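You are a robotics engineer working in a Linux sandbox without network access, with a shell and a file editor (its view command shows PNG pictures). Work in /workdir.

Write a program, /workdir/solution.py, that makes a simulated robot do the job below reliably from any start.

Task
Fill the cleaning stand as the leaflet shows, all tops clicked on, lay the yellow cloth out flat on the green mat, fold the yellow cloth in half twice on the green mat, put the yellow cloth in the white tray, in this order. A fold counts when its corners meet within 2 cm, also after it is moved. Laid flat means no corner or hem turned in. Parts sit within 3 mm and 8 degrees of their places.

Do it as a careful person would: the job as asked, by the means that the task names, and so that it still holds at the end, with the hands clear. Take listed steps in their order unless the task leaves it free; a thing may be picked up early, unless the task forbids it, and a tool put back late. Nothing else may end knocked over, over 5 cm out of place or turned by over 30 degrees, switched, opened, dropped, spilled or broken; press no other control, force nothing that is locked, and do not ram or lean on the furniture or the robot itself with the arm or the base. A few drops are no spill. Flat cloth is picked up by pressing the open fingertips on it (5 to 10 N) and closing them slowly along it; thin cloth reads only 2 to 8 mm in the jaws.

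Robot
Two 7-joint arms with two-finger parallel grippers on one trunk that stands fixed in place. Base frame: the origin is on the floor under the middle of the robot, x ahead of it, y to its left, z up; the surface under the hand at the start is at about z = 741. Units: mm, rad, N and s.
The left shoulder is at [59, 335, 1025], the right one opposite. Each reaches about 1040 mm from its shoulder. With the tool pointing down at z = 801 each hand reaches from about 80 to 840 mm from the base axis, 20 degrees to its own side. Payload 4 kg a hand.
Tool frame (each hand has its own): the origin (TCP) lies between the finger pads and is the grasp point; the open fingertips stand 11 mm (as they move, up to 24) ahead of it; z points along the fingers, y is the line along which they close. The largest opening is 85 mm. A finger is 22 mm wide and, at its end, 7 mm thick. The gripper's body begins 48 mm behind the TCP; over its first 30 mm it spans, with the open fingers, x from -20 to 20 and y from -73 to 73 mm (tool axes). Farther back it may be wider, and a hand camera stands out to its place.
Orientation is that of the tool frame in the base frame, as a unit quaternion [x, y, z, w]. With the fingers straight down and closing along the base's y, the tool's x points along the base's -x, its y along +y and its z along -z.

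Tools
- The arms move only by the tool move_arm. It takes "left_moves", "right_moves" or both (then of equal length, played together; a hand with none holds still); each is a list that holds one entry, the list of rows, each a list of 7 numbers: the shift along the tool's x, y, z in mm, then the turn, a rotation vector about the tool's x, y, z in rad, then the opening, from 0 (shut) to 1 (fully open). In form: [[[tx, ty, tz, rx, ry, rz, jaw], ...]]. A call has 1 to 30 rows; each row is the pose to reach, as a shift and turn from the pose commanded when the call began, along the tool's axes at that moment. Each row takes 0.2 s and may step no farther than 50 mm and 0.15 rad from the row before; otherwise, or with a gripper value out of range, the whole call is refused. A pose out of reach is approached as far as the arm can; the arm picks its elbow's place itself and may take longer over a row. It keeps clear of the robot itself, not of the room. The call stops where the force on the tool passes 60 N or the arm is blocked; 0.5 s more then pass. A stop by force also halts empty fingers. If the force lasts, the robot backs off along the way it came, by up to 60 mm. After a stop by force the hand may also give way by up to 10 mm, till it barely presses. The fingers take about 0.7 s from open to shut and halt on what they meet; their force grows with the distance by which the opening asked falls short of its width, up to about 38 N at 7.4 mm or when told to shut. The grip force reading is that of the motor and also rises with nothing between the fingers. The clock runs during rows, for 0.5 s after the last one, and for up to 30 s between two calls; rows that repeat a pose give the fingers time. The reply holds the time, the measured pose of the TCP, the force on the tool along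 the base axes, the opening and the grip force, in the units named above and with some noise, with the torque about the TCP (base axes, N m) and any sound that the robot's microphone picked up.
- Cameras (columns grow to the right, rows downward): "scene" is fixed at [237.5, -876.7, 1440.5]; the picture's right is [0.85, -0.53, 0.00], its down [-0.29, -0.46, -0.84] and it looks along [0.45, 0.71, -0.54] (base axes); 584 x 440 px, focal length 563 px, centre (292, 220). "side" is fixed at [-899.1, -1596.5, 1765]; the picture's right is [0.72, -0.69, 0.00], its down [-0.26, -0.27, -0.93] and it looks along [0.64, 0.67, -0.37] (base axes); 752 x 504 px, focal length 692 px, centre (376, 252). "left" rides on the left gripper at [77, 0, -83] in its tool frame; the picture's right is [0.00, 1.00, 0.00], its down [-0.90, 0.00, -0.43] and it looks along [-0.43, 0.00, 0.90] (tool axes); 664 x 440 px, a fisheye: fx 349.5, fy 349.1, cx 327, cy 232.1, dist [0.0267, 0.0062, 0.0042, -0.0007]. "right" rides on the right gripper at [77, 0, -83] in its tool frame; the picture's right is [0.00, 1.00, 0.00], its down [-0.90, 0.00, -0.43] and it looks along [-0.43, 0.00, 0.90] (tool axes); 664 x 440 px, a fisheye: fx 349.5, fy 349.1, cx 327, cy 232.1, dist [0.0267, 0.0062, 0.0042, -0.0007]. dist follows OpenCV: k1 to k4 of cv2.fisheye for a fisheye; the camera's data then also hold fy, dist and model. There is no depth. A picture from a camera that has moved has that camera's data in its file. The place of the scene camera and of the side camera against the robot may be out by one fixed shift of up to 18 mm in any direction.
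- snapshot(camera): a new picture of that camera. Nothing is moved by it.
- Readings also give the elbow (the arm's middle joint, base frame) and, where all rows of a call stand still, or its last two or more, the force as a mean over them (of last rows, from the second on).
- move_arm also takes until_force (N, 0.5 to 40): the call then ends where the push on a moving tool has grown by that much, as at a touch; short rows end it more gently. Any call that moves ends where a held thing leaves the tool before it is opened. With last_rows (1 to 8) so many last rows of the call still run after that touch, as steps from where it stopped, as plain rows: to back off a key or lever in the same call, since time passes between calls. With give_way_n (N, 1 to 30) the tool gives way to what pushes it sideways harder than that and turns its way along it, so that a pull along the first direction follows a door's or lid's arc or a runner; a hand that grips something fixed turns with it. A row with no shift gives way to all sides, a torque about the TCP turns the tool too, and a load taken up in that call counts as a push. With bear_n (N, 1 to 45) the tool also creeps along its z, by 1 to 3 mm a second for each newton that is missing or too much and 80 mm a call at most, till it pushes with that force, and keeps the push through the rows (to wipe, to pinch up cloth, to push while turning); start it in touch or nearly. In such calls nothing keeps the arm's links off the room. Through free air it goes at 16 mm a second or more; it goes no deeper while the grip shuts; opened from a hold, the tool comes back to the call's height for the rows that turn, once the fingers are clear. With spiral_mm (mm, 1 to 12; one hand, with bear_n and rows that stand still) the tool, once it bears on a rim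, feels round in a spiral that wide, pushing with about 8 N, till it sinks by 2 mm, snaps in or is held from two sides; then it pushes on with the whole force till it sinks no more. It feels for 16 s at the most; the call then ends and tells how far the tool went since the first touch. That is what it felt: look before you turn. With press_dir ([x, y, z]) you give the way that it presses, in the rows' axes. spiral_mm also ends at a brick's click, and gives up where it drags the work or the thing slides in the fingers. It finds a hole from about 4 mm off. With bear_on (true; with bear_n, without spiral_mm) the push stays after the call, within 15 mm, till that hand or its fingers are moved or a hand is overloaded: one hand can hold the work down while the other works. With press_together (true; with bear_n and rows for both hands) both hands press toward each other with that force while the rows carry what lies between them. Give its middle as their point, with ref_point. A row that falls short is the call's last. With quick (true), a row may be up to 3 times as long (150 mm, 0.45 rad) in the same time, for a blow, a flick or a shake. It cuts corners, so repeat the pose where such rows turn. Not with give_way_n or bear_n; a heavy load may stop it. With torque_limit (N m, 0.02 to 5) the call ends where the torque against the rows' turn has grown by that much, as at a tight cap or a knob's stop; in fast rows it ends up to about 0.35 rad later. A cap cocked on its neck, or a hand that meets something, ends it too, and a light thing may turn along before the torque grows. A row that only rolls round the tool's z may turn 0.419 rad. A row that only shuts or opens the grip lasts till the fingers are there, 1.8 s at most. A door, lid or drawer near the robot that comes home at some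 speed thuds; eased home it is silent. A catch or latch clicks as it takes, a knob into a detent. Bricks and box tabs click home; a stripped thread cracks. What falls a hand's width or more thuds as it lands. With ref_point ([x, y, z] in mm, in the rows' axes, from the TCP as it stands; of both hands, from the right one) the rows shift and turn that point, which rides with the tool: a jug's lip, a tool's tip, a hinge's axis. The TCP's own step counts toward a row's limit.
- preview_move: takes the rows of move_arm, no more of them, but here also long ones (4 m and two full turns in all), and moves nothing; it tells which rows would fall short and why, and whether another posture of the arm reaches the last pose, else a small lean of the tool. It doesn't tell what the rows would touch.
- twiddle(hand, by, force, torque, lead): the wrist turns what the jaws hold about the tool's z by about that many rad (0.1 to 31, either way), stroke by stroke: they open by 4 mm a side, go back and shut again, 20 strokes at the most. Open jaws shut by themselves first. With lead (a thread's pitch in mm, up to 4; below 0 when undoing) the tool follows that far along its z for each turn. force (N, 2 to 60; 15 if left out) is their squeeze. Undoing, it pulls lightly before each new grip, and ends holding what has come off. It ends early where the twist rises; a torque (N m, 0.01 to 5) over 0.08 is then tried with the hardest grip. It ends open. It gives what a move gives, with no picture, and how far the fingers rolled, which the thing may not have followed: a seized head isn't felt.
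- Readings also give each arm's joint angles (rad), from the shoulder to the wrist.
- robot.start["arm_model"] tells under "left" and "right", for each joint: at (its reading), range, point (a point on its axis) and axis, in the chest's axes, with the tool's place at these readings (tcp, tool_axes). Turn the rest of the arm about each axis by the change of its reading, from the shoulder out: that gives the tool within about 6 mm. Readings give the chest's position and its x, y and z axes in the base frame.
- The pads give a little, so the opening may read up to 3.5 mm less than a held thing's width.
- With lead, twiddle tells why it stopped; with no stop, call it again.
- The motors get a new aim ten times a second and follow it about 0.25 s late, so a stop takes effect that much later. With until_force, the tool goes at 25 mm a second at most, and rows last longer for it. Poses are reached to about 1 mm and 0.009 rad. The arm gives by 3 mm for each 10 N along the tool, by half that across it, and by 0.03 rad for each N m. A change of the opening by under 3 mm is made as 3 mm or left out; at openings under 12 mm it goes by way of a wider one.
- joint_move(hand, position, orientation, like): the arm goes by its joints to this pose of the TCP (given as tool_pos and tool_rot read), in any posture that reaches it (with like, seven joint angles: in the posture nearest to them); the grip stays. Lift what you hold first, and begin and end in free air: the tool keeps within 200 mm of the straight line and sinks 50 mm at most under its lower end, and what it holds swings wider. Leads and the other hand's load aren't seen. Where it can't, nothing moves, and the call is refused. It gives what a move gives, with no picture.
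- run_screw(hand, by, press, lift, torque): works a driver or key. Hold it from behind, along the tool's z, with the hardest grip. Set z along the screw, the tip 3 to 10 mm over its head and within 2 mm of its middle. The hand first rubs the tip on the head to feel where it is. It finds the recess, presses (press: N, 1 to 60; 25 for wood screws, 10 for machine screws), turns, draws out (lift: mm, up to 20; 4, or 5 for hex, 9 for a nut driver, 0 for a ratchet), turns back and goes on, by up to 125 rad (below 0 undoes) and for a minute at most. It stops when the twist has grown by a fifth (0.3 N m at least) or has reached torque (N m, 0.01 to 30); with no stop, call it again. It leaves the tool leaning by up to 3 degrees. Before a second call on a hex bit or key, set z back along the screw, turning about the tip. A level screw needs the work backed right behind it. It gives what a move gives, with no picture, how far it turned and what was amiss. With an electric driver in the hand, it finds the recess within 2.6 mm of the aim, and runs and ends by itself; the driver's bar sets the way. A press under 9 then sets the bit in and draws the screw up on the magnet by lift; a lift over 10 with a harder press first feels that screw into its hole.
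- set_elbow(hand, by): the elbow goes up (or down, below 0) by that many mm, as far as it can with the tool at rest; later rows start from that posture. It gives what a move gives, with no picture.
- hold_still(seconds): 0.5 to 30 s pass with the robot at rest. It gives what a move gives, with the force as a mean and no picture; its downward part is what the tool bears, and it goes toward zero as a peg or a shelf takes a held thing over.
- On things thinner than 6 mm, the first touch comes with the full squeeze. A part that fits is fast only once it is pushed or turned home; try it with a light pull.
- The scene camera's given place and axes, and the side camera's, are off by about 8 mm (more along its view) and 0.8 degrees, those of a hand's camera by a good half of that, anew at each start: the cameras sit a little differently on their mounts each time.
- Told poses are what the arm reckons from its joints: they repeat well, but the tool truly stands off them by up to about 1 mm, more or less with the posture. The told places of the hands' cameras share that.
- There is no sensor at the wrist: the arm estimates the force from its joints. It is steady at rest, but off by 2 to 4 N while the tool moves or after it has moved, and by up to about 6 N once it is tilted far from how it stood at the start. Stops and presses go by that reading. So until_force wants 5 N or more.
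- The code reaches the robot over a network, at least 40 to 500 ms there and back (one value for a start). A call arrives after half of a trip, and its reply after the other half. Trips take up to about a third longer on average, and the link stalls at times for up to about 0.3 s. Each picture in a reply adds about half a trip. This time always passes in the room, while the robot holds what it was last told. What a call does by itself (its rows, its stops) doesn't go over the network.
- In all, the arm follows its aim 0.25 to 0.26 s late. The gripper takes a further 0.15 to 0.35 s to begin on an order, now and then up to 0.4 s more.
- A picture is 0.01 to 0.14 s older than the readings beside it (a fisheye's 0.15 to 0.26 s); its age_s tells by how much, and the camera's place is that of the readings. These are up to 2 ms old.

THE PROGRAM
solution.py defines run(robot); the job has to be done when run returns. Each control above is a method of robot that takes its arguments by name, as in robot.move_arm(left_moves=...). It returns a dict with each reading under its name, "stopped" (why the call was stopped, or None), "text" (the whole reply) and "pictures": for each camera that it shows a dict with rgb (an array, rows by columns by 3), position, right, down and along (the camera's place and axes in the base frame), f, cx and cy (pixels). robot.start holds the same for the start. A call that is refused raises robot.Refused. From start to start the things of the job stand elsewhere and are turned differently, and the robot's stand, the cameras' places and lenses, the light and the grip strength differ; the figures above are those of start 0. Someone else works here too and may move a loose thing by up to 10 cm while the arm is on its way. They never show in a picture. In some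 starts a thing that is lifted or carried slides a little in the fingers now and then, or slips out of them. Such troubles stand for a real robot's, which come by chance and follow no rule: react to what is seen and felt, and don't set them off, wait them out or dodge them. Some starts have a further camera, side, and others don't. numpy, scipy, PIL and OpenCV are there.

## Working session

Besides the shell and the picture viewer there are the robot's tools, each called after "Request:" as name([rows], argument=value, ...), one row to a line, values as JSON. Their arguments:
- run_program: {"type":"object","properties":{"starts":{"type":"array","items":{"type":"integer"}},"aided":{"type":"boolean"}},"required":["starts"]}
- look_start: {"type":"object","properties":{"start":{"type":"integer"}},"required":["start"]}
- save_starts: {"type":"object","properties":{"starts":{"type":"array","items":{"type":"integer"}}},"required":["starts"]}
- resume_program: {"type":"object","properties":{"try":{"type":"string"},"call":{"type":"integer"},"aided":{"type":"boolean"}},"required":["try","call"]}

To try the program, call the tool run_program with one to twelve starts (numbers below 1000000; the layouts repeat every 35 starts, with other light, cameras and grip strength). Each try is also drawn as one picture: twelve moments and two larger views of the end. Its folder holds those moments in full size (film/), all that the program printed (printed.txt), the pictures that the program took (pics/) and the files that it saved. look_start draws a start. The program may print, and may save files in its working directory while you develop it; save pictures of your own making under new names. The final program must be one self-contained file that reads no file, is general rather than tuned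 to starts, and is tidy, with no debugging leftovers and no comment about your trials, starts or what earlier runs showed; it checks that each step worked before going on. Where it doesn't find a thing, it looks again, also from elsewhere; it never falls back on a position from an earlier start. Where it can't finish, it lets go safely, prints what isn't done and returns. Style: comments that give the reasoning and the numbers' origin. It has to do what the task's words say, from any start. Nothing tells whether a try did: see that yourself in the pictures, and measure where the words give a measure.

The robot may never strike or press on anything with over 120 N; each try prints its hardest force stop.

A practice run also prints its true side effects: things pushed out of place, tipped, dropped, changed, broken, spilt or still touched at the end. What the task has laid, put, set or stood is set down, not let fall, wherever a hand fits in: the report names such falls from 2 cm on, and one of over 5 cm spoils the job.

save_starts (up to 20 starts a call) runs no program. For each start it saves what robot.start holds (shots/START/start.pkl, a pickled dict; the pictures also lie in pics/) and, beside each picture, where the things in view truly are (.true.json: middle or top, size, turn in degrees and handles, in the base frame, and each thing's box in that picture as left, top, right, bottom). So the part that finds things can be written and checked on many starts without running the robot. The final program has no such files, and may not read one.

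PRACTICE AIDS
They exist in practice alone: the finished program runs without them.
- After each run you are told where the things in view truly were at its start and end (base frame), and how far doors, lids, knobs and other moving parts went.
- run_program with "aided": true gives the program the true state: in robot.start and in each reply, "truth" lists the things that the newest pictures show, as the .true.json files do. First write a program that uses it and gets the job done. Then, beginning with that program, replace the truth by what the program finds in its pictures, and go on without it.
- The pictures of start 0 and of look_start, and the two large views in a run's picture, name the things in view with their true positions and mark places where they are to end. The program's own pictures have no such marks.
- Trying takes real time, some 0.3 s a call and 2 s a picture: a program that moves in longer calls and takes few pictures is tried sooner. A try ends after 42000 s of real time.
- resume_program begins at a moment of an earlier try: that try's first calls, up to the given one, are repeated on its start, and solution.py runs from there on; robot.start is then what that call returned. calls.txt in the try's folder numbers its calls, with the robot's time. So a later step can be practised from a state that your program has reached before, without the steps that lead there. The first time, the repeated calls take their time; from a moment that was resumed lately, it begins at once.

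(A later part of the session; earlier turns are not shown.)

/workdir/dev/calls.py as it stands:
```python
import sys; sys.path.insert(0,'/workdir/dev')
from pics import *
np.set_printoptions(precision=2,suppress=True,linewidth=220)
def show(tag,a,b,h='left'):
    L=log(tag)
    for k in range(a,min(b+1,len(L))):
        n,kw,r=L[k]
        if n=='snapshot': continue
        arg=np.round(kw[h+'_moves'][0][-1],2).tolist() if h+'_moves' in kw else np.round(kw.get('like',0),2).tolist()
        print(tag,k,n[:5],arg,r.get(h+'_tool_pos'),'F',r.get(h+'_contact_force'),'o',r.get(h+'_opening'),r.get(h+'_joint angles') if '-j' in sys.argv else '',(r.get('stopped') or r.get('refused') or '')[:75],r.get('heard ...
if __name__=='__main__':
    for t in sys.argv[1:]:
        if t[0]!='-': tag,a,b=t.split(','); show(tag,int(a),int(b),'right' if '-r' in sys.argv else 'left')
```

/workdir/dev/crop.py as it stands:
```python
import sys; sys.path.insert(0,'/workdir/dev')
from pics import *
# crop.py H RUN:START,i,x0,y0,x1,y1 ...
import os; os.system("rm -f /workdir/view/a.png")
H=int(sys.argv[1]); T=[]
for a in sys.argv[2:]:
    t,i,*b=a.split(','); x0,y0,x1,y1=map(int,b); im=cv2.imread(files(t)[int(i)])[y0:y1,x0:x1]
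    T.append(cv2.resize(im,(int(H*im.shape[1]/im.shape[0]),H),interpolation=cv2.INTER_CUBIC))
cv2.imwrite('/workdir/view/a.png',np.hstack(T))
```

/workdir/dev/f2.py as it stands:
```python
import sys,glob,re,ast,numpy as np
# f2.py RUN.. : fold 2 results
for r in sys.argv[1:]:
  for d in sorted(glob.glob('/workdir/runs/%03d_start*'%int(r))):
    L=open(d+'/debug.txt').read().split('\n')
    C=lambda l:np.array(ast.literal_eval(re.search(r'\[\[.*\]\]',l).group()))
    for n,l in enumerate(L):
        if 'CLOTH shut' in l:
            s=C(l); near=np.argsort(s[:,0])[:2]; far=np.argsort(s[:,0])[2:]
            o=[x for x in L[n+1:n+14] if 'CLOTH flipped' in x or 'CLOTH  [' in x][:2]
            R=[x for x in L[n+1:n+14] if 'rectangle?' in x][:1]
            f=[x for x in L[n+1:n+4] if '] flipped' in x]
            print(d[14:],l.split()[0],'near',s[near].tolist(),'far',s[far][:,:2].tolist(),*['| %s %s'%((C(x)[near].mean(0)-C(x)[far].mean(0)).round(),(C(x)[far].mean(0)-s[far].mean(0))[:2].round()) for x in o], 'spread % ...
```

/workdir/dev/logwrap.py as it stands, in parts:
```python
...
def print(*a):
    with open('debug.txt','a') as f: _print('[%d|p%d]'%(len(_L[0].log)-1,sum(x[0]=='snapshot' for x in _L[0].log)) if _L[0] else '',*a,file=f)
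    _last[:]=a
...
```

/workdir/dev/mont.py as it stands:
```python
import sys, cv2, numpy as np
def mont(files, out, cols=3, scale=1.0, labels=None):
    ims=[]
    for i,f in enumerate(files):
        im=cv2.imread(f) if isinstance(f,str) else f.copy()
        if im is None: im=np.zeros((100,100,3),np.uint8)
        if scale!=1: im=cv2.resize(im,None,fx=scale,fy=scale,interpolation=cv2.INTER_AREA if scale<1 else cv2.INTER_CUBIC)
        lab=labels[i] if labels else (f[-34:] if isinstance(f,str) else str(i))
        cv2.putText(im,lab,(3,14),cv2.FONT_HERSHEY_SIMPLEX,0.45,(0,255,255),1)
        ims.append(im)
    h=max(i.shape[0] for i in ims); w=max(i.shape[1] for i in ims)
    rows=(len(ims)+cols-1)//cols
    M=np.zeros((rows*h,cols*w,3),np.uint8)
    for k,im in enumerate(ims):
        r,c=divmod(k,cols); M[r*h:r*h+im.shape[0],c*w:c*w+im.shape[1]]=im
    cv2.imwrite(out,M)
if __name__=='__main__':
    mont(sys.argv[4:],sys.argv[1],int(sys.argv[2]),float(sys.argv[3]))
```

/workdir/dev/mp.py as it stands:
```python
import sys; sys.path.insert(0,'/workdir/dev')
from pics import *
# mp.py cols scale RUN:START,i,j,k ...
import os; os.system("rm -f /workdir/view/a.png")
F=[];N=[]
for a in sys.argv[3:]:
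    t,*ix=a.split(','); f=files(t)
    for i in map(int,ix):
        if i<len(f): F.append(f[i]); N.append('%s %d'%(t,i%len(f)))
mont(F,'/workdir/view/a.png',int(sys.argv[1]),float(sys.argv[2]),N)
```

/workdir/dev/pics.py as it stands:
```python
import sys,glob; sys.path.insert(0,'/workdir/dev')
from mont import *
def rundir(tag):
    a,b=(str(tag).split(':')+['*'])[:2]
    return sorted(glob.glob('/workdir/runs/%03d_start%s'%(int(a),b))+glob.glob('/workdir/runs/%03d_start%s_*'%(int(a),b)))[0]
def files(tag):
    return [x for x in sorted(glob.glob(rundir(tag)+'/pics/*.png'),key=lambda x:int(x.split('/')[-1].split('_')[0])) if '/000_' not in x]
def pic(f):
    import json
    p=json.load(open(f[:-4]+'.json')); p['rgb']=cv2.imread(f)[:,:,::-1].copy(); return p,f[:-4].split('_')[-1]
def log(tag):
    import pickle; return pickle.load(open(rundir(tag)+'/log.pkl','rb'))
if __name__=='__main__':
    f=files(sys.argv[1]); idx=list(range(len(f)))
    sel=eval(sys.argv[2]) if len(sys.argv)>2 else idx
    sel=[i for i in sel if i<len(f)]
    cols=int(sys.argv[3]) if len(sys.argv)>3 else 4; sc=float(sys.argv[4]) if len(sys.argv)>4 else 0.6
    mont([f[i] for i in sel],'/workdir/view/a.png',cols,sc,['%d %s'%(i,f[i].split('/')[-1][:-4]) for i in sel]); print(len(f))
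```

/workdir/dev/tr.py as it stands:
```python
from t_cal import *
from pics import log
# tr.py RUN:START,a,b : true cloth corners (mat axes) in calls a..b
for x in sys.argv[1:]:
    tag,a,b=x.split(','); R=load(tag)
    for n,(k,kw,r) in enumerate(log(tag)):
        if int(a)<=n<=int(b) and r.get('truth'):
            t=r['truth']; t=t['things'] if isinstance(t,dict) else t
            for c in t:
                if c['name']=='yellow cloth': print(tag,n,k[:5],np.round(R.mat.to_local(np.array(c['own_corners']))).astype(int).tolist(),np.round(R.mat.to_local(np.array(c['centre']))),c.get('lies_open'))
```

View /workdir/view/a.png

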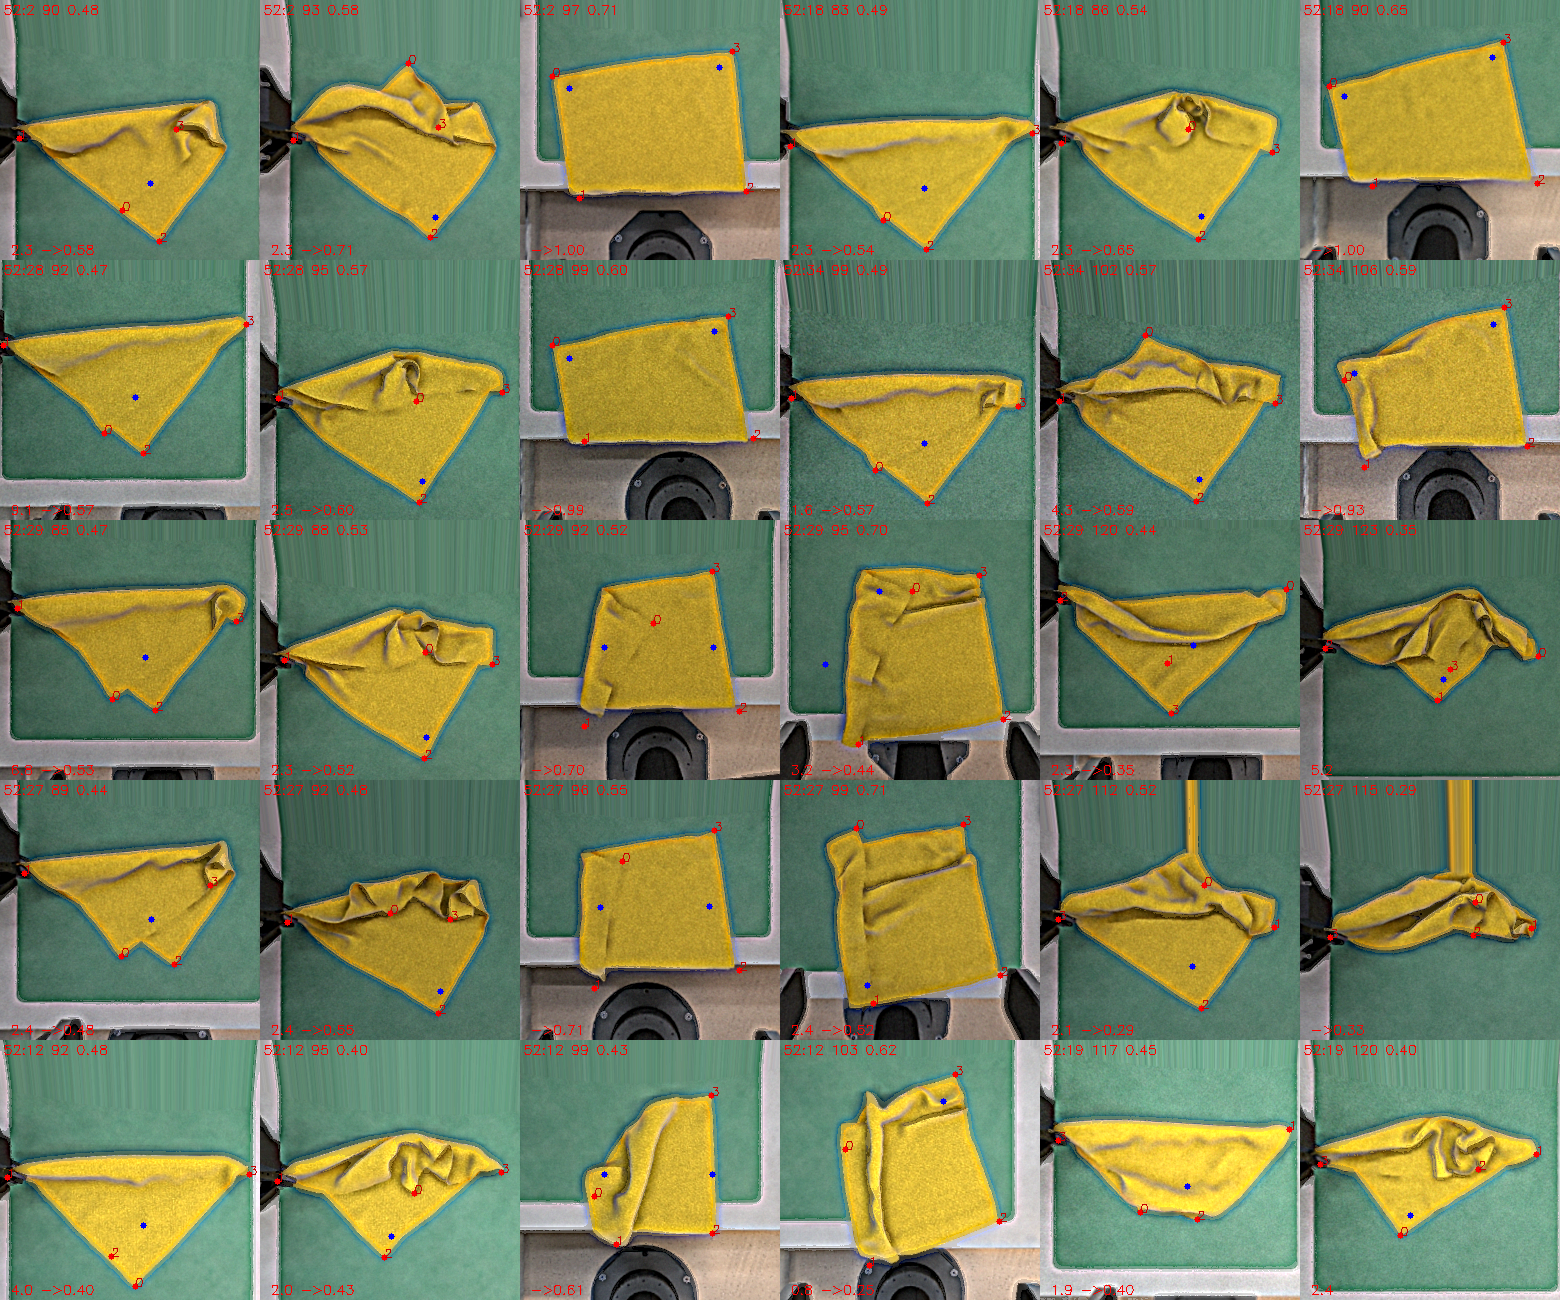

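```bash
cd /workdir && for s in 29 19 27 21 2; do echo == $s; grep -B9 -m1 "TROUBLE the yellow" runs/052_start$s/debug.txt | cut -c1-200 | sed 's/np.float64//g' | grep -v "still\|felt"; done; ls runs/052_start19/film; python3 - <<'E'
import sys; sys.path.insert(0,'dev')
from pics import *
L=log('52:19')
for k in range(560,590):
    n,kw,r=L[k]
    if 'time_s' in r: print(k,n,r['time_s'],r['left_tool_pos'],r['right_tool_pos'],r['left_opening'],r['right_opening'],r['left_contact_force'],r.get('heard'),(r['stopped'] or '')[:60])
E
```

```text
== 29
[512|p124] patch True 0.35 box [163. 333.] [385. 186. 268.   0.] [2.3 6.2 1.8 2.3]
[512|p124] CLOTH  [[-4, -150, 1], [-76, 12, 7], [9, 194, 45], [-25, -8, 6]] 0.32 t 1057.0
[512|p124] next [-74.98  12.71   0.  ] 0.48647333249831 174.39570048007346 0.9779697876463725
[519|p125] pinched ('right', 5.2, (2.6))
[523|p126] widen 126.5 84.79034988620228 124.01564908669299
[523|p126] abreast 124.01564908669299 [-2.5 -6.1 -1.6] [ 0.2  4.5 -2. ]
[524|p127] CLOTH hang [[81, -113, 93], [68, -118, 300], [68, 146, 330], [71, -133, 312]] 0.13 t 1091.1
[553|p135] TROUBLE the yellow cloth is not in view
== 19
[501|p121] patch True 0.40 box [174. 348.] [279.  19. 370. 200.] [0.4 3.9 2.7 1.9]
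[501|p121] CLOTH  [[-107, 58, 1], [23, -161, 11], [-1, -67, 24], [7, 188, 19]] 0.38 t 1141.0
[501|p121] next [-105.18   57.98    0.  ] 0.3945895464816198 157.22338823972692 0.9938159508658914
[508|p122] pinched ('right', 2.4, (1.8))
[512|p123] widen 126.5 75.03285760421585 122.62406613849461
[512|p123] abreast 122.62406613849461 [-0.5 -8.4 -0.5] [ 0.1  7.4 -1. ]
[513|p124] CLOTH hang [[70, -107, 306], [83, -92, 88], [95, -140, 298], [69, 143, 301]] 0.11 t 1172.7
[542|p132] TROUBLE the yellow cloth is not in view
== 27
[556|p134] patch True 0.43 box [226. 283.] [253. 227. 336.   0.] [1.2 0.5 0.7 1.2]
[556|p134] CLOTH  [[-24, -22, 3], [21, -131, 10], [-114, -10, 1], [13, 199, 22]] 0.41 t 1294.5
[556|p134] next [-112.95   -8.76    0.  ] 0.5249731355918832 212.86260788227818 0.9999736502384451
[563|p135] pinched ('right', 3.5, (1.9))
[567|p136] widen 126.5 99.87623327020457 126.26215574366775
[567|p136] abreast 126.26215574366775 [ 1.3 -1.   1.7] [-2.5 -0.4  0.5]
[568|p137] CLOTH hang [[82, 88, 253], [87, -42, 84], [70, -134, 297], [67, 158, 300]] 0.14 t 1324.2
[597|p145] TROUBLE the yellow cloth is not in view
== 21
[502|p128] patch True 0.37 box [156. 366.] [376.  42. 380.   0.] [2.2 1.6 1.2 2.2]
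[502|p128] CLOTH  [[17, -169, 1], [-20, -21, 3], [10, 194, 41], [-38, -27, 10]] 0.33 t 1039.1
[502|p128] next [-62.39 -11.07   0.  ] 0.5693904181469303 190.37364627095758 0.9627273408142264
[509|p129] pinched ('right', 3.2, (3.3))
[513|p130] widen 126.5 94.51194678935342 123.62425390006025
[513|p130] abreast 123.62425390006025 [-0.8 -4.5  2.2] [-0.6  5.6 -1.8]
[514|p131] CLOTH hang [[91, -125, 108], [68, -123, 327], [66, 150, 325], [67, -134, 324]] 0.14 t 1065.9
[543|p139] TROUBLE the yellow cloth is not in view
== 2
[730|p186] patch True 0.29 box [109. 342.] [343.  43. 352.   0.] [2.4 1.1 0.8 2.4]
[730|p186] CLOTH  [[64, 0, 28], [35, -135, 1], [23, -5, 21], [6, 192, 51]] 0.26 t 1652.9
[730|p186] next [  34.07 -134.      0.  ] 1.1233815361346855 299.9672773072639 0.9999985229613195
[737|p187] pinched ('right', 2.3, (1.7))
[741|p188] widen 126.5 144.46188482344957 144.46188482344957
[741|p188] abreast 145.01614978918286 [-1.7 -1.3  0.7] [-0.8 -0.3 -1. ]
[742|p189] CLOTH hang [[42, -14, 191], [67, -157, 298], [38, -12, 117], [63, 170, 333]] 0.21 t 1680.0
[771|p197] TROUBLE the yellow cloth is not in view
00_0s.png
01_40s.png
02_91s.png
03_150s.png
04_243s.png
05_345s.png
06_525s.png
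07_723s.png
08_883s.png
09_1042s.png
10_1236s.png
11_1421s.png
560 move_arm 1287.8 [300.1, 300.3, 1030.1] [446.8, -380.0, 1068.8] 84.8 85.2 [0.9, -0.8, 0.6] None 
562 joint_move 1294.4 [300.1, 300.3, 1030.0] [485.1, 173.5, 1077.1] 84.8 85.2 [0.3, -3.1, -0.3] None 
563 move_arm 1295.3 [300.1, 300.3, 1030.1] [485.3, 173.3, 1077.5] 84.8 85.2 [0.1, -2.8, -0.2] None 
565 joint_move 1299.5 [300.1, 300.2, 1030.1] [635.8, -275.4, 1084.8] 84.8 85.2 [0.8, -2.9, -0.1] None 
566 move_arm 1300.4 [300.1, 300.3, 1030.1] [635.9, -275.4, 1084.8] 84.8 85.2 [0.9, -2.7, 0.0] None 
568 joint_move 1304.0 [300.1, 300.3, 1030.0] [501.8, -73.1, 1093.6] 84.8 85.2 [0.8, -2.8, -0.1] None 
569 move_arm 1304.9 [300.1, 300.3, 1030.1] [502.1, -73.2, 1093.3] 84.8 85.2 [0.6, -2.8, -0.2] None 
571 joint_move 1312.0 [300.1, 300.3, 1030.1] [446.4, -380.1, 1101.4] 84.8 85.2 [0.7, -2.7, -0.3] None 
572 move_arm 1313.0 [300.1, 300.3, 1030.1] [446.4, -380.0, 1101.4] 84.8 85.2 [0.7, -2.8, -0.4] None 
574 joint_move 1320.0 [300.1, 300.3, 1030.1] [473.9, 158.5, 1109.5] 84.8 85.2 [-0.1, -1.8, -1.4] None 
575 move_arm 1320.9 [300.1, 300.3, 1030.1] [474.2, 158.4, 1109.4] 84.8 85.2 [-0.2, -1.7, -1.2] None 
577 move_arm 1324.2 [300.1, 300.3, 1030.1] [474.2, 158.4, 1109.5] 44.9 85.2 [-0.4, -1.6, -1.3] None 
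578 move_arm 1325.9 [299.3, 300.0, 1075.2] [474.2, 158.4, 1109.4] 44.9 85.2 [1.7, -1.8, 0.1] None 
579 move_arm 1328.5 [299.3, 300.0, 1075.1] [474.1, 158.4, 1109.6] 44.9 45.6 [1.7, -1.8, 0.2] None 
580 move_arm 1330.2 [299.3, 300.0, 1075.1] [448.9, 138.5, 1153.0] 44.9 45.6 [1.2, -2.0, 0.6] None 
581 joint_move 1331.7 [300.2, 300.3, 1030.2] [449.0, 138.5, 1152.9] 44.9 45.6 [1.3, -1.3, 0.1] None 
582 move_arm 1333.2 [300.1, 300.3, 1030.1] [449.0, 138.6, 1152.7] 84.8 45.6 [1.3, -0.8, 0.2] None 
583 joint_move 1338.9 [300.1, 300.3, 1030.1] [399.4, -449.7, 1030.2] 84.8 45.6 [-0.1, -1.4, -1.5] None 
584 move_arm 1340.4 [300.2, 300.3, 1030.0] [399.6, -449.6, 1030.4] 84.8 85.2 [0.0, -1.4, -1.2] None 
585 joint_move 1341.4 [300.2, 300.3, 1030.1] [399.6, -449.6, 1030.4] 84.8 85.2 [0.0, -1.4, -1.5] None 
586 move_arm 1342.3 [300.2, 300.3, 1030.1] [399.6, -449.6, 1030.4] 84.8 85.2 [-0.1, -1.5, -1.4] None 
587 joint_move 1350.3 [300.1, 300.3, 1030.1] [349.7, -0.2, 1053.3] 84.8 85.2 [1.4, -2.0, -1.5] None 
588 move_arm 1351.3 [300.1, 300.3, 1030.1] [349.8, -0.3, 1053.2] 84.8 85.2 [1.3, -1.8, -1.4] None 
```

```bash
cd /workdir/dev && python3 mp.py 4 0.62 52:19,119,121,122,123 52:27,132,134,135,136 52:29,89,90,91 52:27,95 52:29,122,124,125,126
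```

```text
(no output)
```

View /workdir/view/a.png

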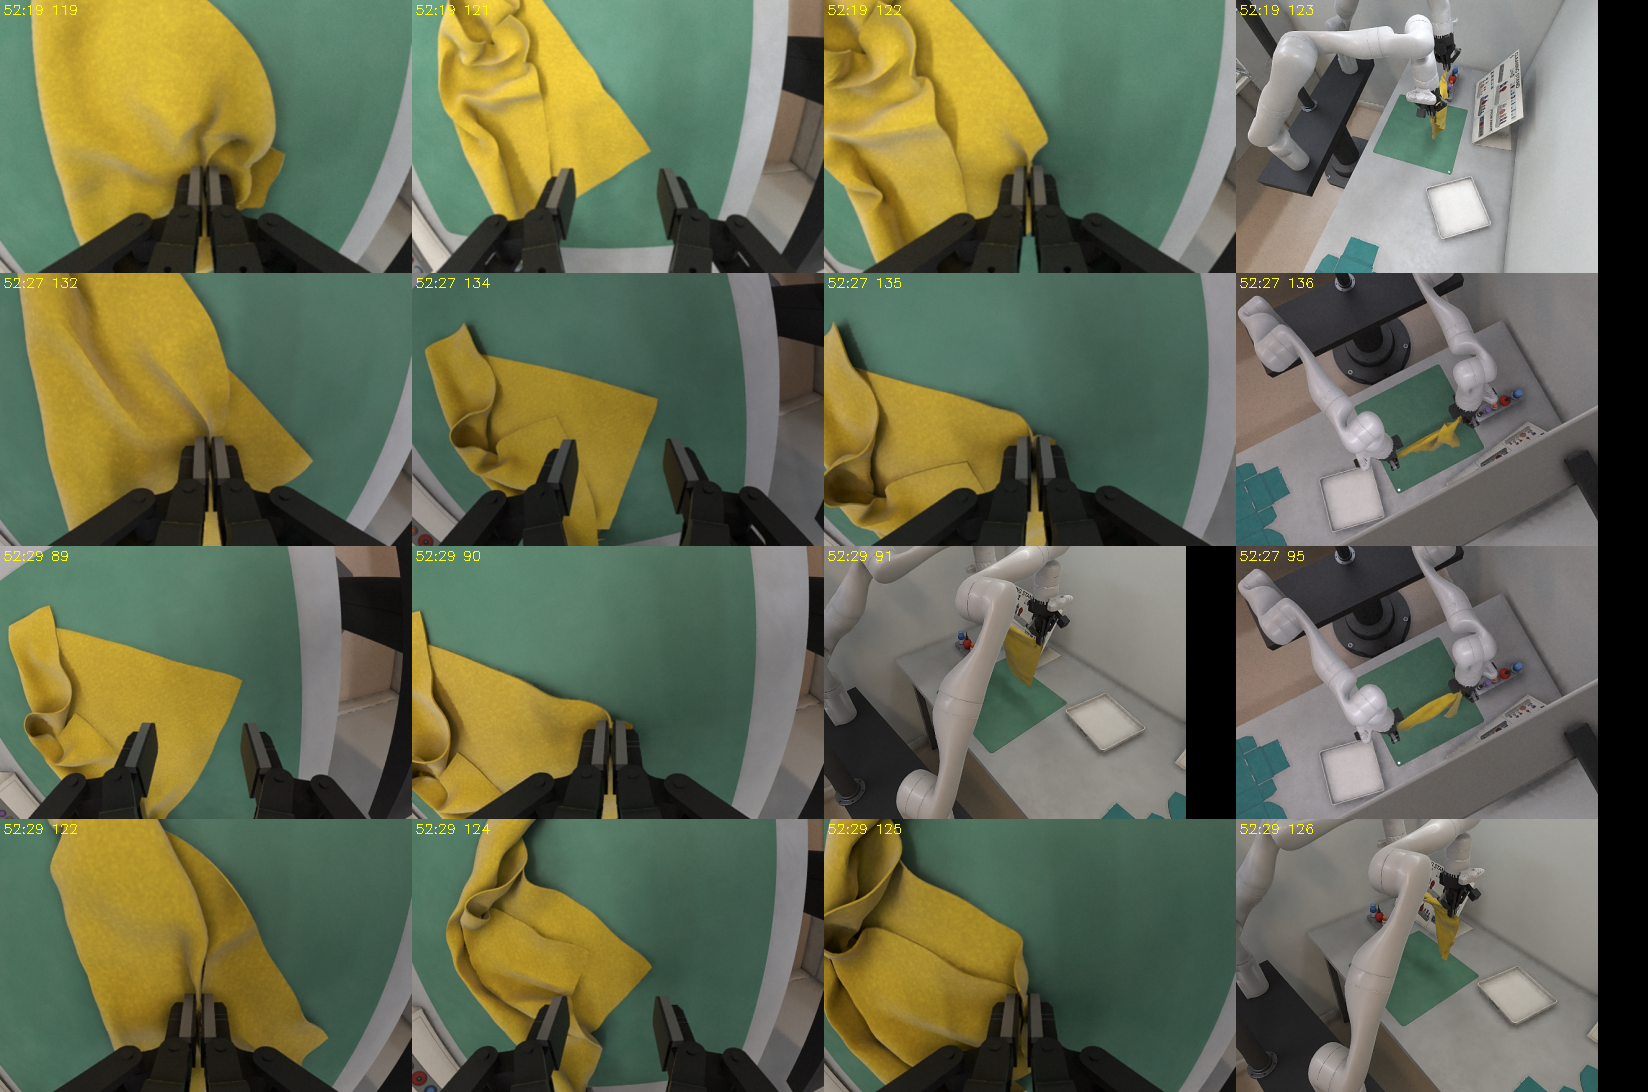

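```bash
cd /workdir/dev && python3 crop.py 520 52:19,123,250,60,420,260 52:27,136,200,180,430,340 52:27,95,200,180,430,340; python3 tr.py 52:19,500,520; python3 calls.py 52:19,506,518
```

```text
52:19 500 move_ [[-107, 58, 1], [23, -161, 11], [-1, -67, 24], [7, 188, 19]] [21. 11. 13.] 0.38
52:19 501 snaps [[-107, 58, 1], [23, -161, 11], [-1, -67, 24], [7, 188, 19]] [21. 11. 13.] 0.38
52:19 502 joint [[-107, 58, 1], [23, -161, 11], [-1, -67, 24], [7, 188, 19]] [21. 11. 13.] 0.38
52:19 503 move_ [[-107, 58, 1], [23, -161, 11], [-1, -67, 24], [7, 188, 19]] [21. 11. 13.] 0.38
52:19 504 move_ [[-107, 58, 1], [23, -161, 11], [-1, -67, 24], [7, 188, 19]] [21. 11. 13.] 0.38
52:19 505 snaps [[-107, 58, 1], [23, -161, 11], [-1, -67, 24], [7, 188, 19]] [21. 11. 13.] 0.38
52:19 506 move_ [[-107, 58, 1], [23, -161, 11], [-1, -67, 24], [7, 188, 19]] [21. 11. 13.] 0.38
52:19 507 move_ [[-108, 58, 0], [23, -161, 11], [-1, -67, 24], [7, 188, 19]] [21. 11. 13.] 0.38
52:19 508 move_ [[-84, 58, 0], [17, -153, 11], [-12, -62, 23], [7, 188, 19]] [ 8. 16. 13.] 0.36
52:19 509 snaps [[-84, 58, 0], [17, -153, 11], [-12, -62, 23], [7, 188, 19]] [ 8. 16. 13.] 0.36
52:19 510 move_ [[-76, 57, 80], [-4, -132, 12], [-27, -49, 30], [7, 188, 80]] [-7. 28. 44.] 0.3
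52:19 511 move_ [[71, -60, 305], [57, -133, 85], [68, -102, 150], [64, 94, 302]] [ 85. -26. 227.] 0.11
52:19 512 move_ [[70, -107, 306], [84, -92, 88], [95, -140, 298], [69, 143, 301]] [ 81. -37. 266.] 0.11
52:19 513 snaps [[70, -107, 306], [83, -92, 88], [95, -140, 298], [69, 143, 301]] [ 81. -37. 266.] 0.11
52:19 514 move_ [[-274, -112, 14], [-41, -101, 3], [-250, -141, 17], [-271, 144, 13]] [-217.  -40.   15.] 0.38
52:19 515 move_ [[-276, -155, -734], [-232, 19, -741], [-344, -108, -741], [-351, 33, -741]] [-297.  -17. -728.] 0.26
52:19 516 move_ [[-276, -155, -734], [-232, 19, -741], [-344, -108, -741], [-351, 33, -741]] [-297.  -17. -728.] 0.26
52:19 517 joint [[-276, -155, -734], [-232, 19, -741], [-344, -108, -741], [-351, 33, -741]] [-297.  -17. -728.] 0.26
52:19 518 move_ [[-276, -155, -734], [-232, 19, -741], [-344, -108, -741], [-351, 33, -741]] [-297.  -17. -728.] 0.26
52:19 519 joint [[-276, -155, -734], [-232, 19, -741], [-344, -108, -741], [-351, 33, -741]] [-297.  -17. -728.] 0.26
52:19 520 move_ [[-276, -155, -734], [-232, 19, -741], [-344, -108, -741], [-351, 33, -741]] [-297.  -17. -728.] 0.26
52:19 506 move_ 0 [625.2, 142.7, 794.1] F [0.3, -2.8, 1.2] o 1.9   
52:19 507 move_ 0 [625.2, 142.7, 794.1] F [0.2, -3.3, 1.0] o 1.9  stopped in row 8 (right hand): the force on the tool changed by as much as  
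52:19 508 move_ 0 [625.1, 142.7, 794.2] F [0.2, -3.3, 1.2] o 1.9   
52:19 510 move_ [-0.02, -0.49, -62.12, -0.01, 0.0, 0.0, 0.0] [624.9, 142.6, 855.5] F [0.7, -1.6, -1.5] o 1.9   
52:19 511 move_ [-88.55, 55.69, -222.47, -0.23, -0.08, 0.0, 0.0] [673.2, 49.5, 1077.9] F [1.2, -2.2, 0.7] o 1.9   
52:19 512 move_ [51.29, 0.19, -4.27, -0.0, -0.0, -0.0, 0.0] [675.9, 97.7, 1078.6] F [-0.5, -8.4, -0.5] o 1.9   
52:19 514 move_ [17.73, -395.86, 206.52, 0.23, 0.09, -0.0, 0.0] [339.7, 124.7, 788.5] F [0.5, -7.7, -2.2] o 1.9   
52:19 515 move_ [0.0, 0.0, 0.0, 0.0, 0.0, 0.0, 0.53] [340.5, 123.4, 788.9] F [-0.5, -0.8, -0.7] o 44.9   
52:19 516 move_ [0.01, 0.29, -148.72, 0.0, -0.0, -0.0, 0.53] [340.2, 126.3, 936.3] F [0.1, -2.5, 0.3] o 44.9   
52:19 517 joint [2.79, 0.16, 2.83, 2.05, -0.05, 1.25, 0.06] [300.2, 300.1, 1030.6] F [-0.5, -2.7, -1.2] o 44.9   
52:19 518 move_ [0.0, 0.0, 0.0, 0.0, 0.0, 0.0, 1.0] [300.2, 300.0, 1030.6] F [-0.6, -2.6, -1.3] o 84.8   
```

View /workdir/view/a.png

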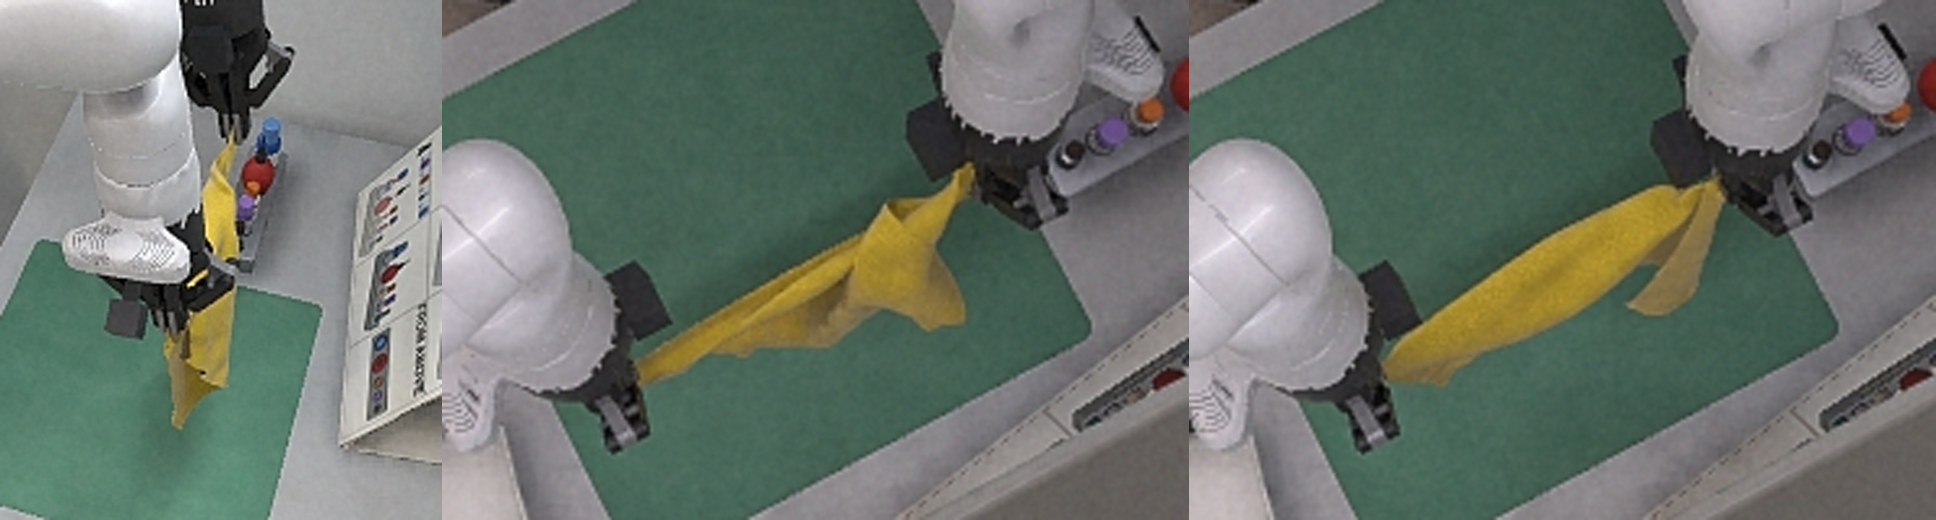

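```bash
cd /workdir
python3 dev/f2.py 52; for s in 2 12 18 28 34; do grep -h "CLOTH flipped\|CLOTH opened\|\] tow \|edge pinched" -A0 runs/052_start$s/debug.txt | cut -c1-170; grep -A3 "CLOTH opened" runs/052_start$s/debug.txt >/dev/null; awk '/CLOTH opened/{f=1} f&&/CLOTH  \[/{print; n++} n==3{exit}' runs/052_start$s/debug.txt | cut -c1-150; done; cd dev;  python3 top.py 5 320 52:2,106,123 52:12,184,201,206 52:18,116,121 52:28,125,130 52:34,141
```

```text
052_start12 [791|p188] near [[-268, 29, -3], [-267, 36, 1]] far [[12, 42], [17, 43]] | [ 10. -14.  26.] [0. 0.] | [25. -9. 10.] [0. 0.] spread 34  [12.12  3.37] 0 [(' -3.7', '  2. '), (' -0.3', '  0.5')]
052_start18 [458|p103] near [[-268, 42, 4], [-261, 37, 1]] far [[20, 40], [22, 43]] | [-4. -4. 29.] [0. 0.] | [7. 6. 4.] [0. 0.] spread 12  [-3.84  8.39] 0 [(' -5. ', '  2.3'), (' -1.5', '  1.7')]
052_start2 [472|p110] near [[-269, 34, 4], [-256, 30, -18]] far [[8, 33], [23, 21]] | [-56. -38.  24.] [0. 0.] | [-51. -37.   9.] [0. 0.] spread 154  [5.4  4.42] 0.9 [(' -4.7', '  4.9'), ('  4. ', '  1.7')]
052_start28 [487|p112] near [[-271, 39, 5], [-266, 36, 3]] far [[20, 38], [20, 42]] | [-10.  -4.  28.] [0. 0.] | [-0.  2.  3.] [0. 0.] spread 8  [1.21 3.53] 0.9 [(' -5.1', '  1.6'), ('  1.3', '  0.2')]
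052_start34 [546|p128] near [[-275, 31, 1], [-271, 36, 5]] far [[5, 45], [7, 45]] | [  6. -12.  28.] [0. 0.] | [14. -2.  0.] [0. 0.] spread 18  [2.7  6.06] 0.9 [(' -8.1', '  0.5'), (' 10.9', ' -1.2')]
[485|p119] CLOTH flipped [[18, 32, 33], [-100, -54, 18], [23, 21, 1], [8, 33, 3]] 0.24 t 1036.4
[488|p121] CLOTH opened [[18, 26, 35], [-98, -54, 15], [23, 21, 1], [8, 33, 3]] 0.24 t 1039.5
[503|p124] CLOTH  [[28, 34, 6], [-98, -54, 15], [23, 21, 1], [9, 33, 2]] 0.25 t 1082.9
[580|p147] CLOTH  [[39, -164, 1], [-100, 15, 1], [10, 192, 43], [-172, -1, 2]] 0.41 t 1274.1
[594|p150] CLOTH  [[25, -172, 1], [-88, 12, 1], [10, 192, 43], [1, -6, 2]] 0.37 t 1306.2
[804|p197] CLOTH flipped [[29, 26, 24], [12, 43, 0], [17, 43, 2], [21, 32, 30]] 0.24 t 1971.7
[807|p199] CLOTH opened [[21, 21, 38], [12, 43, 0], [17, 43, 2], [19, 29, 33]] 0.24 t 1975.5
--
[829|p203] edge pinched 7.6 [-92.99 -84.66   2.62]
--
[830|p204] tow [-133.66  -56.55  -13.22]
[822|p202] CLOTH  [[37, 33, 21], [12, 43, 0], [17, 43, 2], [42, 35, 0]] 0.26 t 2023.7
[830|p204] CLOTH  [[36, 33, 20], [11, 43, 0], [16, 43, 2], [41, 35, 0]] 0.25 t 2039.7
[847|p207] CLOTH  [[127, -260, 18], [118, -281, 2], [118, -279, 4], [130, -254, 18]] 0.27 t 2089.8
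[471|p112] CLOTH flipped [[17, 41, 35], [18, 35, 31], [20, 40, 2], [22, 43, 6]] 0.24 t 1034.9
[474|p114] CLOTH opened [[20, 41, 33], [27, 34, 32], [20, 40, 2], [22, 43, 6]] 0.25 t 1038.7
--
[496|p118] edge pinched 2.9 [-87.34 -81.24   4.52]
--
[497|p119] tow [-132.2   -44.7   -28.12]
[489|p117] CLOTH  [[28, 49, 4], [28, 45, 9], [20, 40, 2], [22, 43, 3]] 0.26 t 1085.6
[497|p119] CLOTH  [[27, 47, 4], [27, 44, 9], [19, 39, 2], [21, 43, 3]] 0.23 t 1101.1
[514|p122] CLOTH  [[224, -236, 5], [224, -237, 11], [215, -252, 4], [213, -250, 7]] 0.26 t 1149.5
[500|p121] CLOTH flipped [[10, 38, 32], [10, 34, 29], [20, 38, 1], [20, 42, 4]] 0.25 t 1094.6
[503|p123] CLOTH opened [[8, 32, 37], [4, 30, 38], [20, 38, 1], [20, 42, 4]] 0.25 t 1097.7
--
[525|p127] edge pinched 2.5 [-101.34  -79.95    2.76]
--
[526|p128] tow [-134.01  -55.96  -28.12]
[518|p126] CLOTH  [[23, 42, 4], [16, 43, 6], [20, 38, 1], [20, 42, 3]] 0.25 t 1141.0
[526|p128] CLOTH  [[20, 37, 4], [15, 39, 6], [20, 38, 1], [19, 42, 2]] 0.24 t 1156.4
[543|p131] CLOTH  [[169, -263, 18], [167, -266, 18], [152, -267, 24], [151, -267, 28]] 0.27 t 1201.1
[559|p137] CLOTH flipped [[7, 45, 3], [8, 36, 33], [17, 30, 28], [5, 45, 1]] 0.24 t 1417.6
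[562|p139] CLOTH opened [[7, 45, 3], [9, 36, 31], [21, 28, 31], [5, 45, 1]] 0.25 t 1422.3
--
[584|p143] edge pinched 3.6 [-100.85  -81.73    3.08]
--
[585|p144] tow [-131.54  -57.46  -26.97]
[577|p142] CLOTH  [[7, 45, 3], [17, 45, 1], [22, 41, 3], [5, 46, 1]] 0.26 t 1472.5
[585|p144] CLOTH  [[7, 45, 3], [16, 45, 1], [21, 41, 4], [4, 45, 1]] 0.25 t 1490.8
[602|p147] CLOTH  [[130, -279, 5], [131, -266, 3], [136, -264, 6], [127, -279, 3]] 0.26 t 1543.1
```

View /workdir/view/a.png

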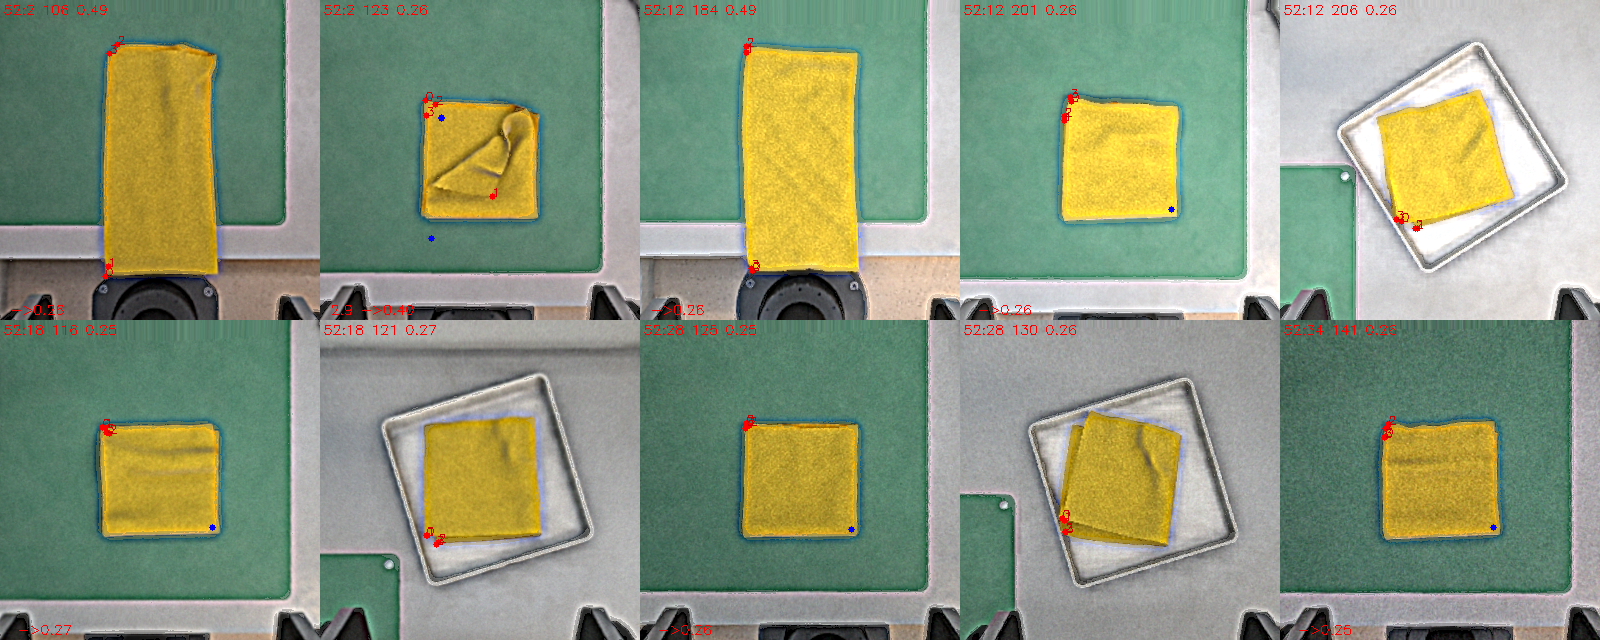

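```bash
cd /workdir/dev && for s in 3 17 21 24 25; do echo $s; awk '/edge pinched/{f=1} f&&/CLOTH |edge pinched|tail/{print; n++} n==6{exit}' ../runs/048_start$s/debug.txt | cut -c1-170; done; python3 crop.py 300 52:18,118,130,60,530,440 52:28,127,130,60,530,440 52:34,143,130,60,530,440 52:12,203,130,60,530,440 48:21,95,130,60,530,440; cp ../view/a.png ../view/b.png; python3 mp.py 5 0.48 52:2,107,108,110,112,114 52:12,185,186,188,190,192 52:12,194,195,191,197,198; python3 -c "
import cv2,numpy as np
a,b=cv2.imread('../view/a.png'),cv2.imread('../view/b.png'); b=cv2.resize(b,(a.shape[1],b.shape[0]*a.shape[1]//b.shape[1])); cv2.imwrite('../view/a.png',np.vstack([b,a]))"
```

```text
3
[589|p145] edge pinched 3.6 [-90.37 -87.03   2.15]
[590|p146] CLOTH  [[17, 37, 5], [22, 39, 1], [32, 37, 18], [29, 37, 1]] 0.24 t 1513.5
[593|p147] CLOTH tow [ 200. -417.   43.] 3.6 [[79, -321, 10], [79, -317, 10], [82, -305, 12], [81, -304, 3]] 0.24 t 1524.1
[594|p148] tail [  73.11 -300.03    0.  ] 172.3012039638087 [-134.57  -69.31  -55.62   13.03] [ 0.39 -0.   -0.92]
[596|p149] CLOTH tow [ 204. -425.   23.] 3.2 [[79, -322, 9], [77, -319, 9], [82, -306, 10], [81, -304, 3]] 0.25 t 1526.2
[611|p152] CLOTH  [[79, -322, 9], [77, -319, 9], [82, -306, 10], [81, -304, 3]] 0.26 t 1555.8
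17
[281|p57] edge pinched 2.1 [-100.85  -89.56    3.32]
[282|p58] CLOTH  [[16, 36, 2], [19, 33, 4], [15, 32, 6], [22, 42, 1]] 0.25 t 836.8
[285|p59] CLOTH tow [ 300. -321.   43.] 2.1 [[267, -164, 4], [276, -168, 7], [275, -172, 9], [265, -156, 3]] 0.25 t 850.6
[286|p60] tail [ 265.69 -155.17    0.  ] 169.1599399665765 [-133.58  -35.53  -76.25   -2.09] [ 0.52  0.09 -0.85]
[288|p61] CLOTH tow [ 302. -327.   22.] 2.1 [[268, -164, 4], [277, -168, 7], [276, -173, 9], [266, -156, 3]] 0.26 t 853.9
[303|p64] CLOTH  [[268, -165, 4], [277, -168, 7], [275, -173, 9], [266, -156, 3]] 0.28 t 889.9
21
[373|p95] edge pinched 4.0 [-101.05  -84.08    3.15]
[374|p96] CLOTH  [[16, 41, 8], [15, 39, 9], [8, 36, 11], [19, 39, 8]] 0.25 t 966.2
[377|p97] CLOTH tow [ 212. -398.   44.] 4.0 [[107, -269, 12], [117, -272, 11], [118, -280, 10], [108, -266, 12]] 0.25 t 976.9
[378|p98] tail [ 100.31 -275.49    0.  ] 165.72358493033548 [-133.53  -63.02  -59.06   11.41] [ 0.46 -0.02 -0.89]
[380|p99] CLOTH tow [ 216. -406.   22.] 4.0 [[107, -271, 13], [116, -274, 11], [118, -281, 10], [108, -268, 13]] 0.26 t 979.0
[395|p102] CLOTH  [[107, -271, 13], [116, -274, 11], [118, -282, 10], [108, -268, 13]] 0.27 t 1007.7
24
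[224|p54] edge pinched 3.0 [-110.41  -86.55    1.4 ]
[225|p55] CLOTH  [[-8, 44, 2], [14, 36, 0], [13, 34, 2], [-4, 44, 0]] 0.25 t 648.6
[228|p56] CLOTH tow [ 201. -400.   43.] 3.0 [[55, -374, 32], [48, -353, 33], [50, -353, 35], [53, -373, 34]] 0.23 t 661.0
[229|p57] tail [   7.16 -354.93    0.  ] 198.73683037447597 [-133.36  -71.11  -38.43   25.37] [ 0.12 -0.02 -0.99]
[231|p58] CLOTH tow [ 207. -405.   22.] 3.0 [[60, -370, 25], [53, -349, 26], [55, -350, 28], [57, -370, 26]] 0.24 t 664.8
[246|p61] CLOTH  [[60, -370, 25], [53, -349, 26], [55, -350, 28], [58, -369, 26]] 0.26 t 702.6
25
[224|p54] edge pinched 3.5 [-90.1  -85.55   3.14]
[225|p55] CLOTH  [[16, 39, 4], [18, 44, 5], [22, 44, 8], [22, 43, 2]] 0.23 t 571.5
[229|p56] CLOTH tow [ 321. -324.   42.] 3.5 [[285, -183, 5], [283, -174, 4], [280, -174, 7], [285, -178, 4]] 0.23 t 585.6
[230|p57] tail [ 281.83 -171.12    0.  ] 158.0866743516117 [-130.82  -37.92  -69.37   -6.12] [ 0.79  0.06 -0.61]
[232|p58] CLOTH tow [ 324. -332.   22.] 3.5 [[288, -188, 5], [287, -178, 4], [284, -178, 7], [289, -183, 4]] 0.24 t 587.7
[247|p61] CLOTH  [[288, -188, 6], [287, -177, 4], [284, -179, 8], [289, -183, 4]] 0.27 t 617.3
```

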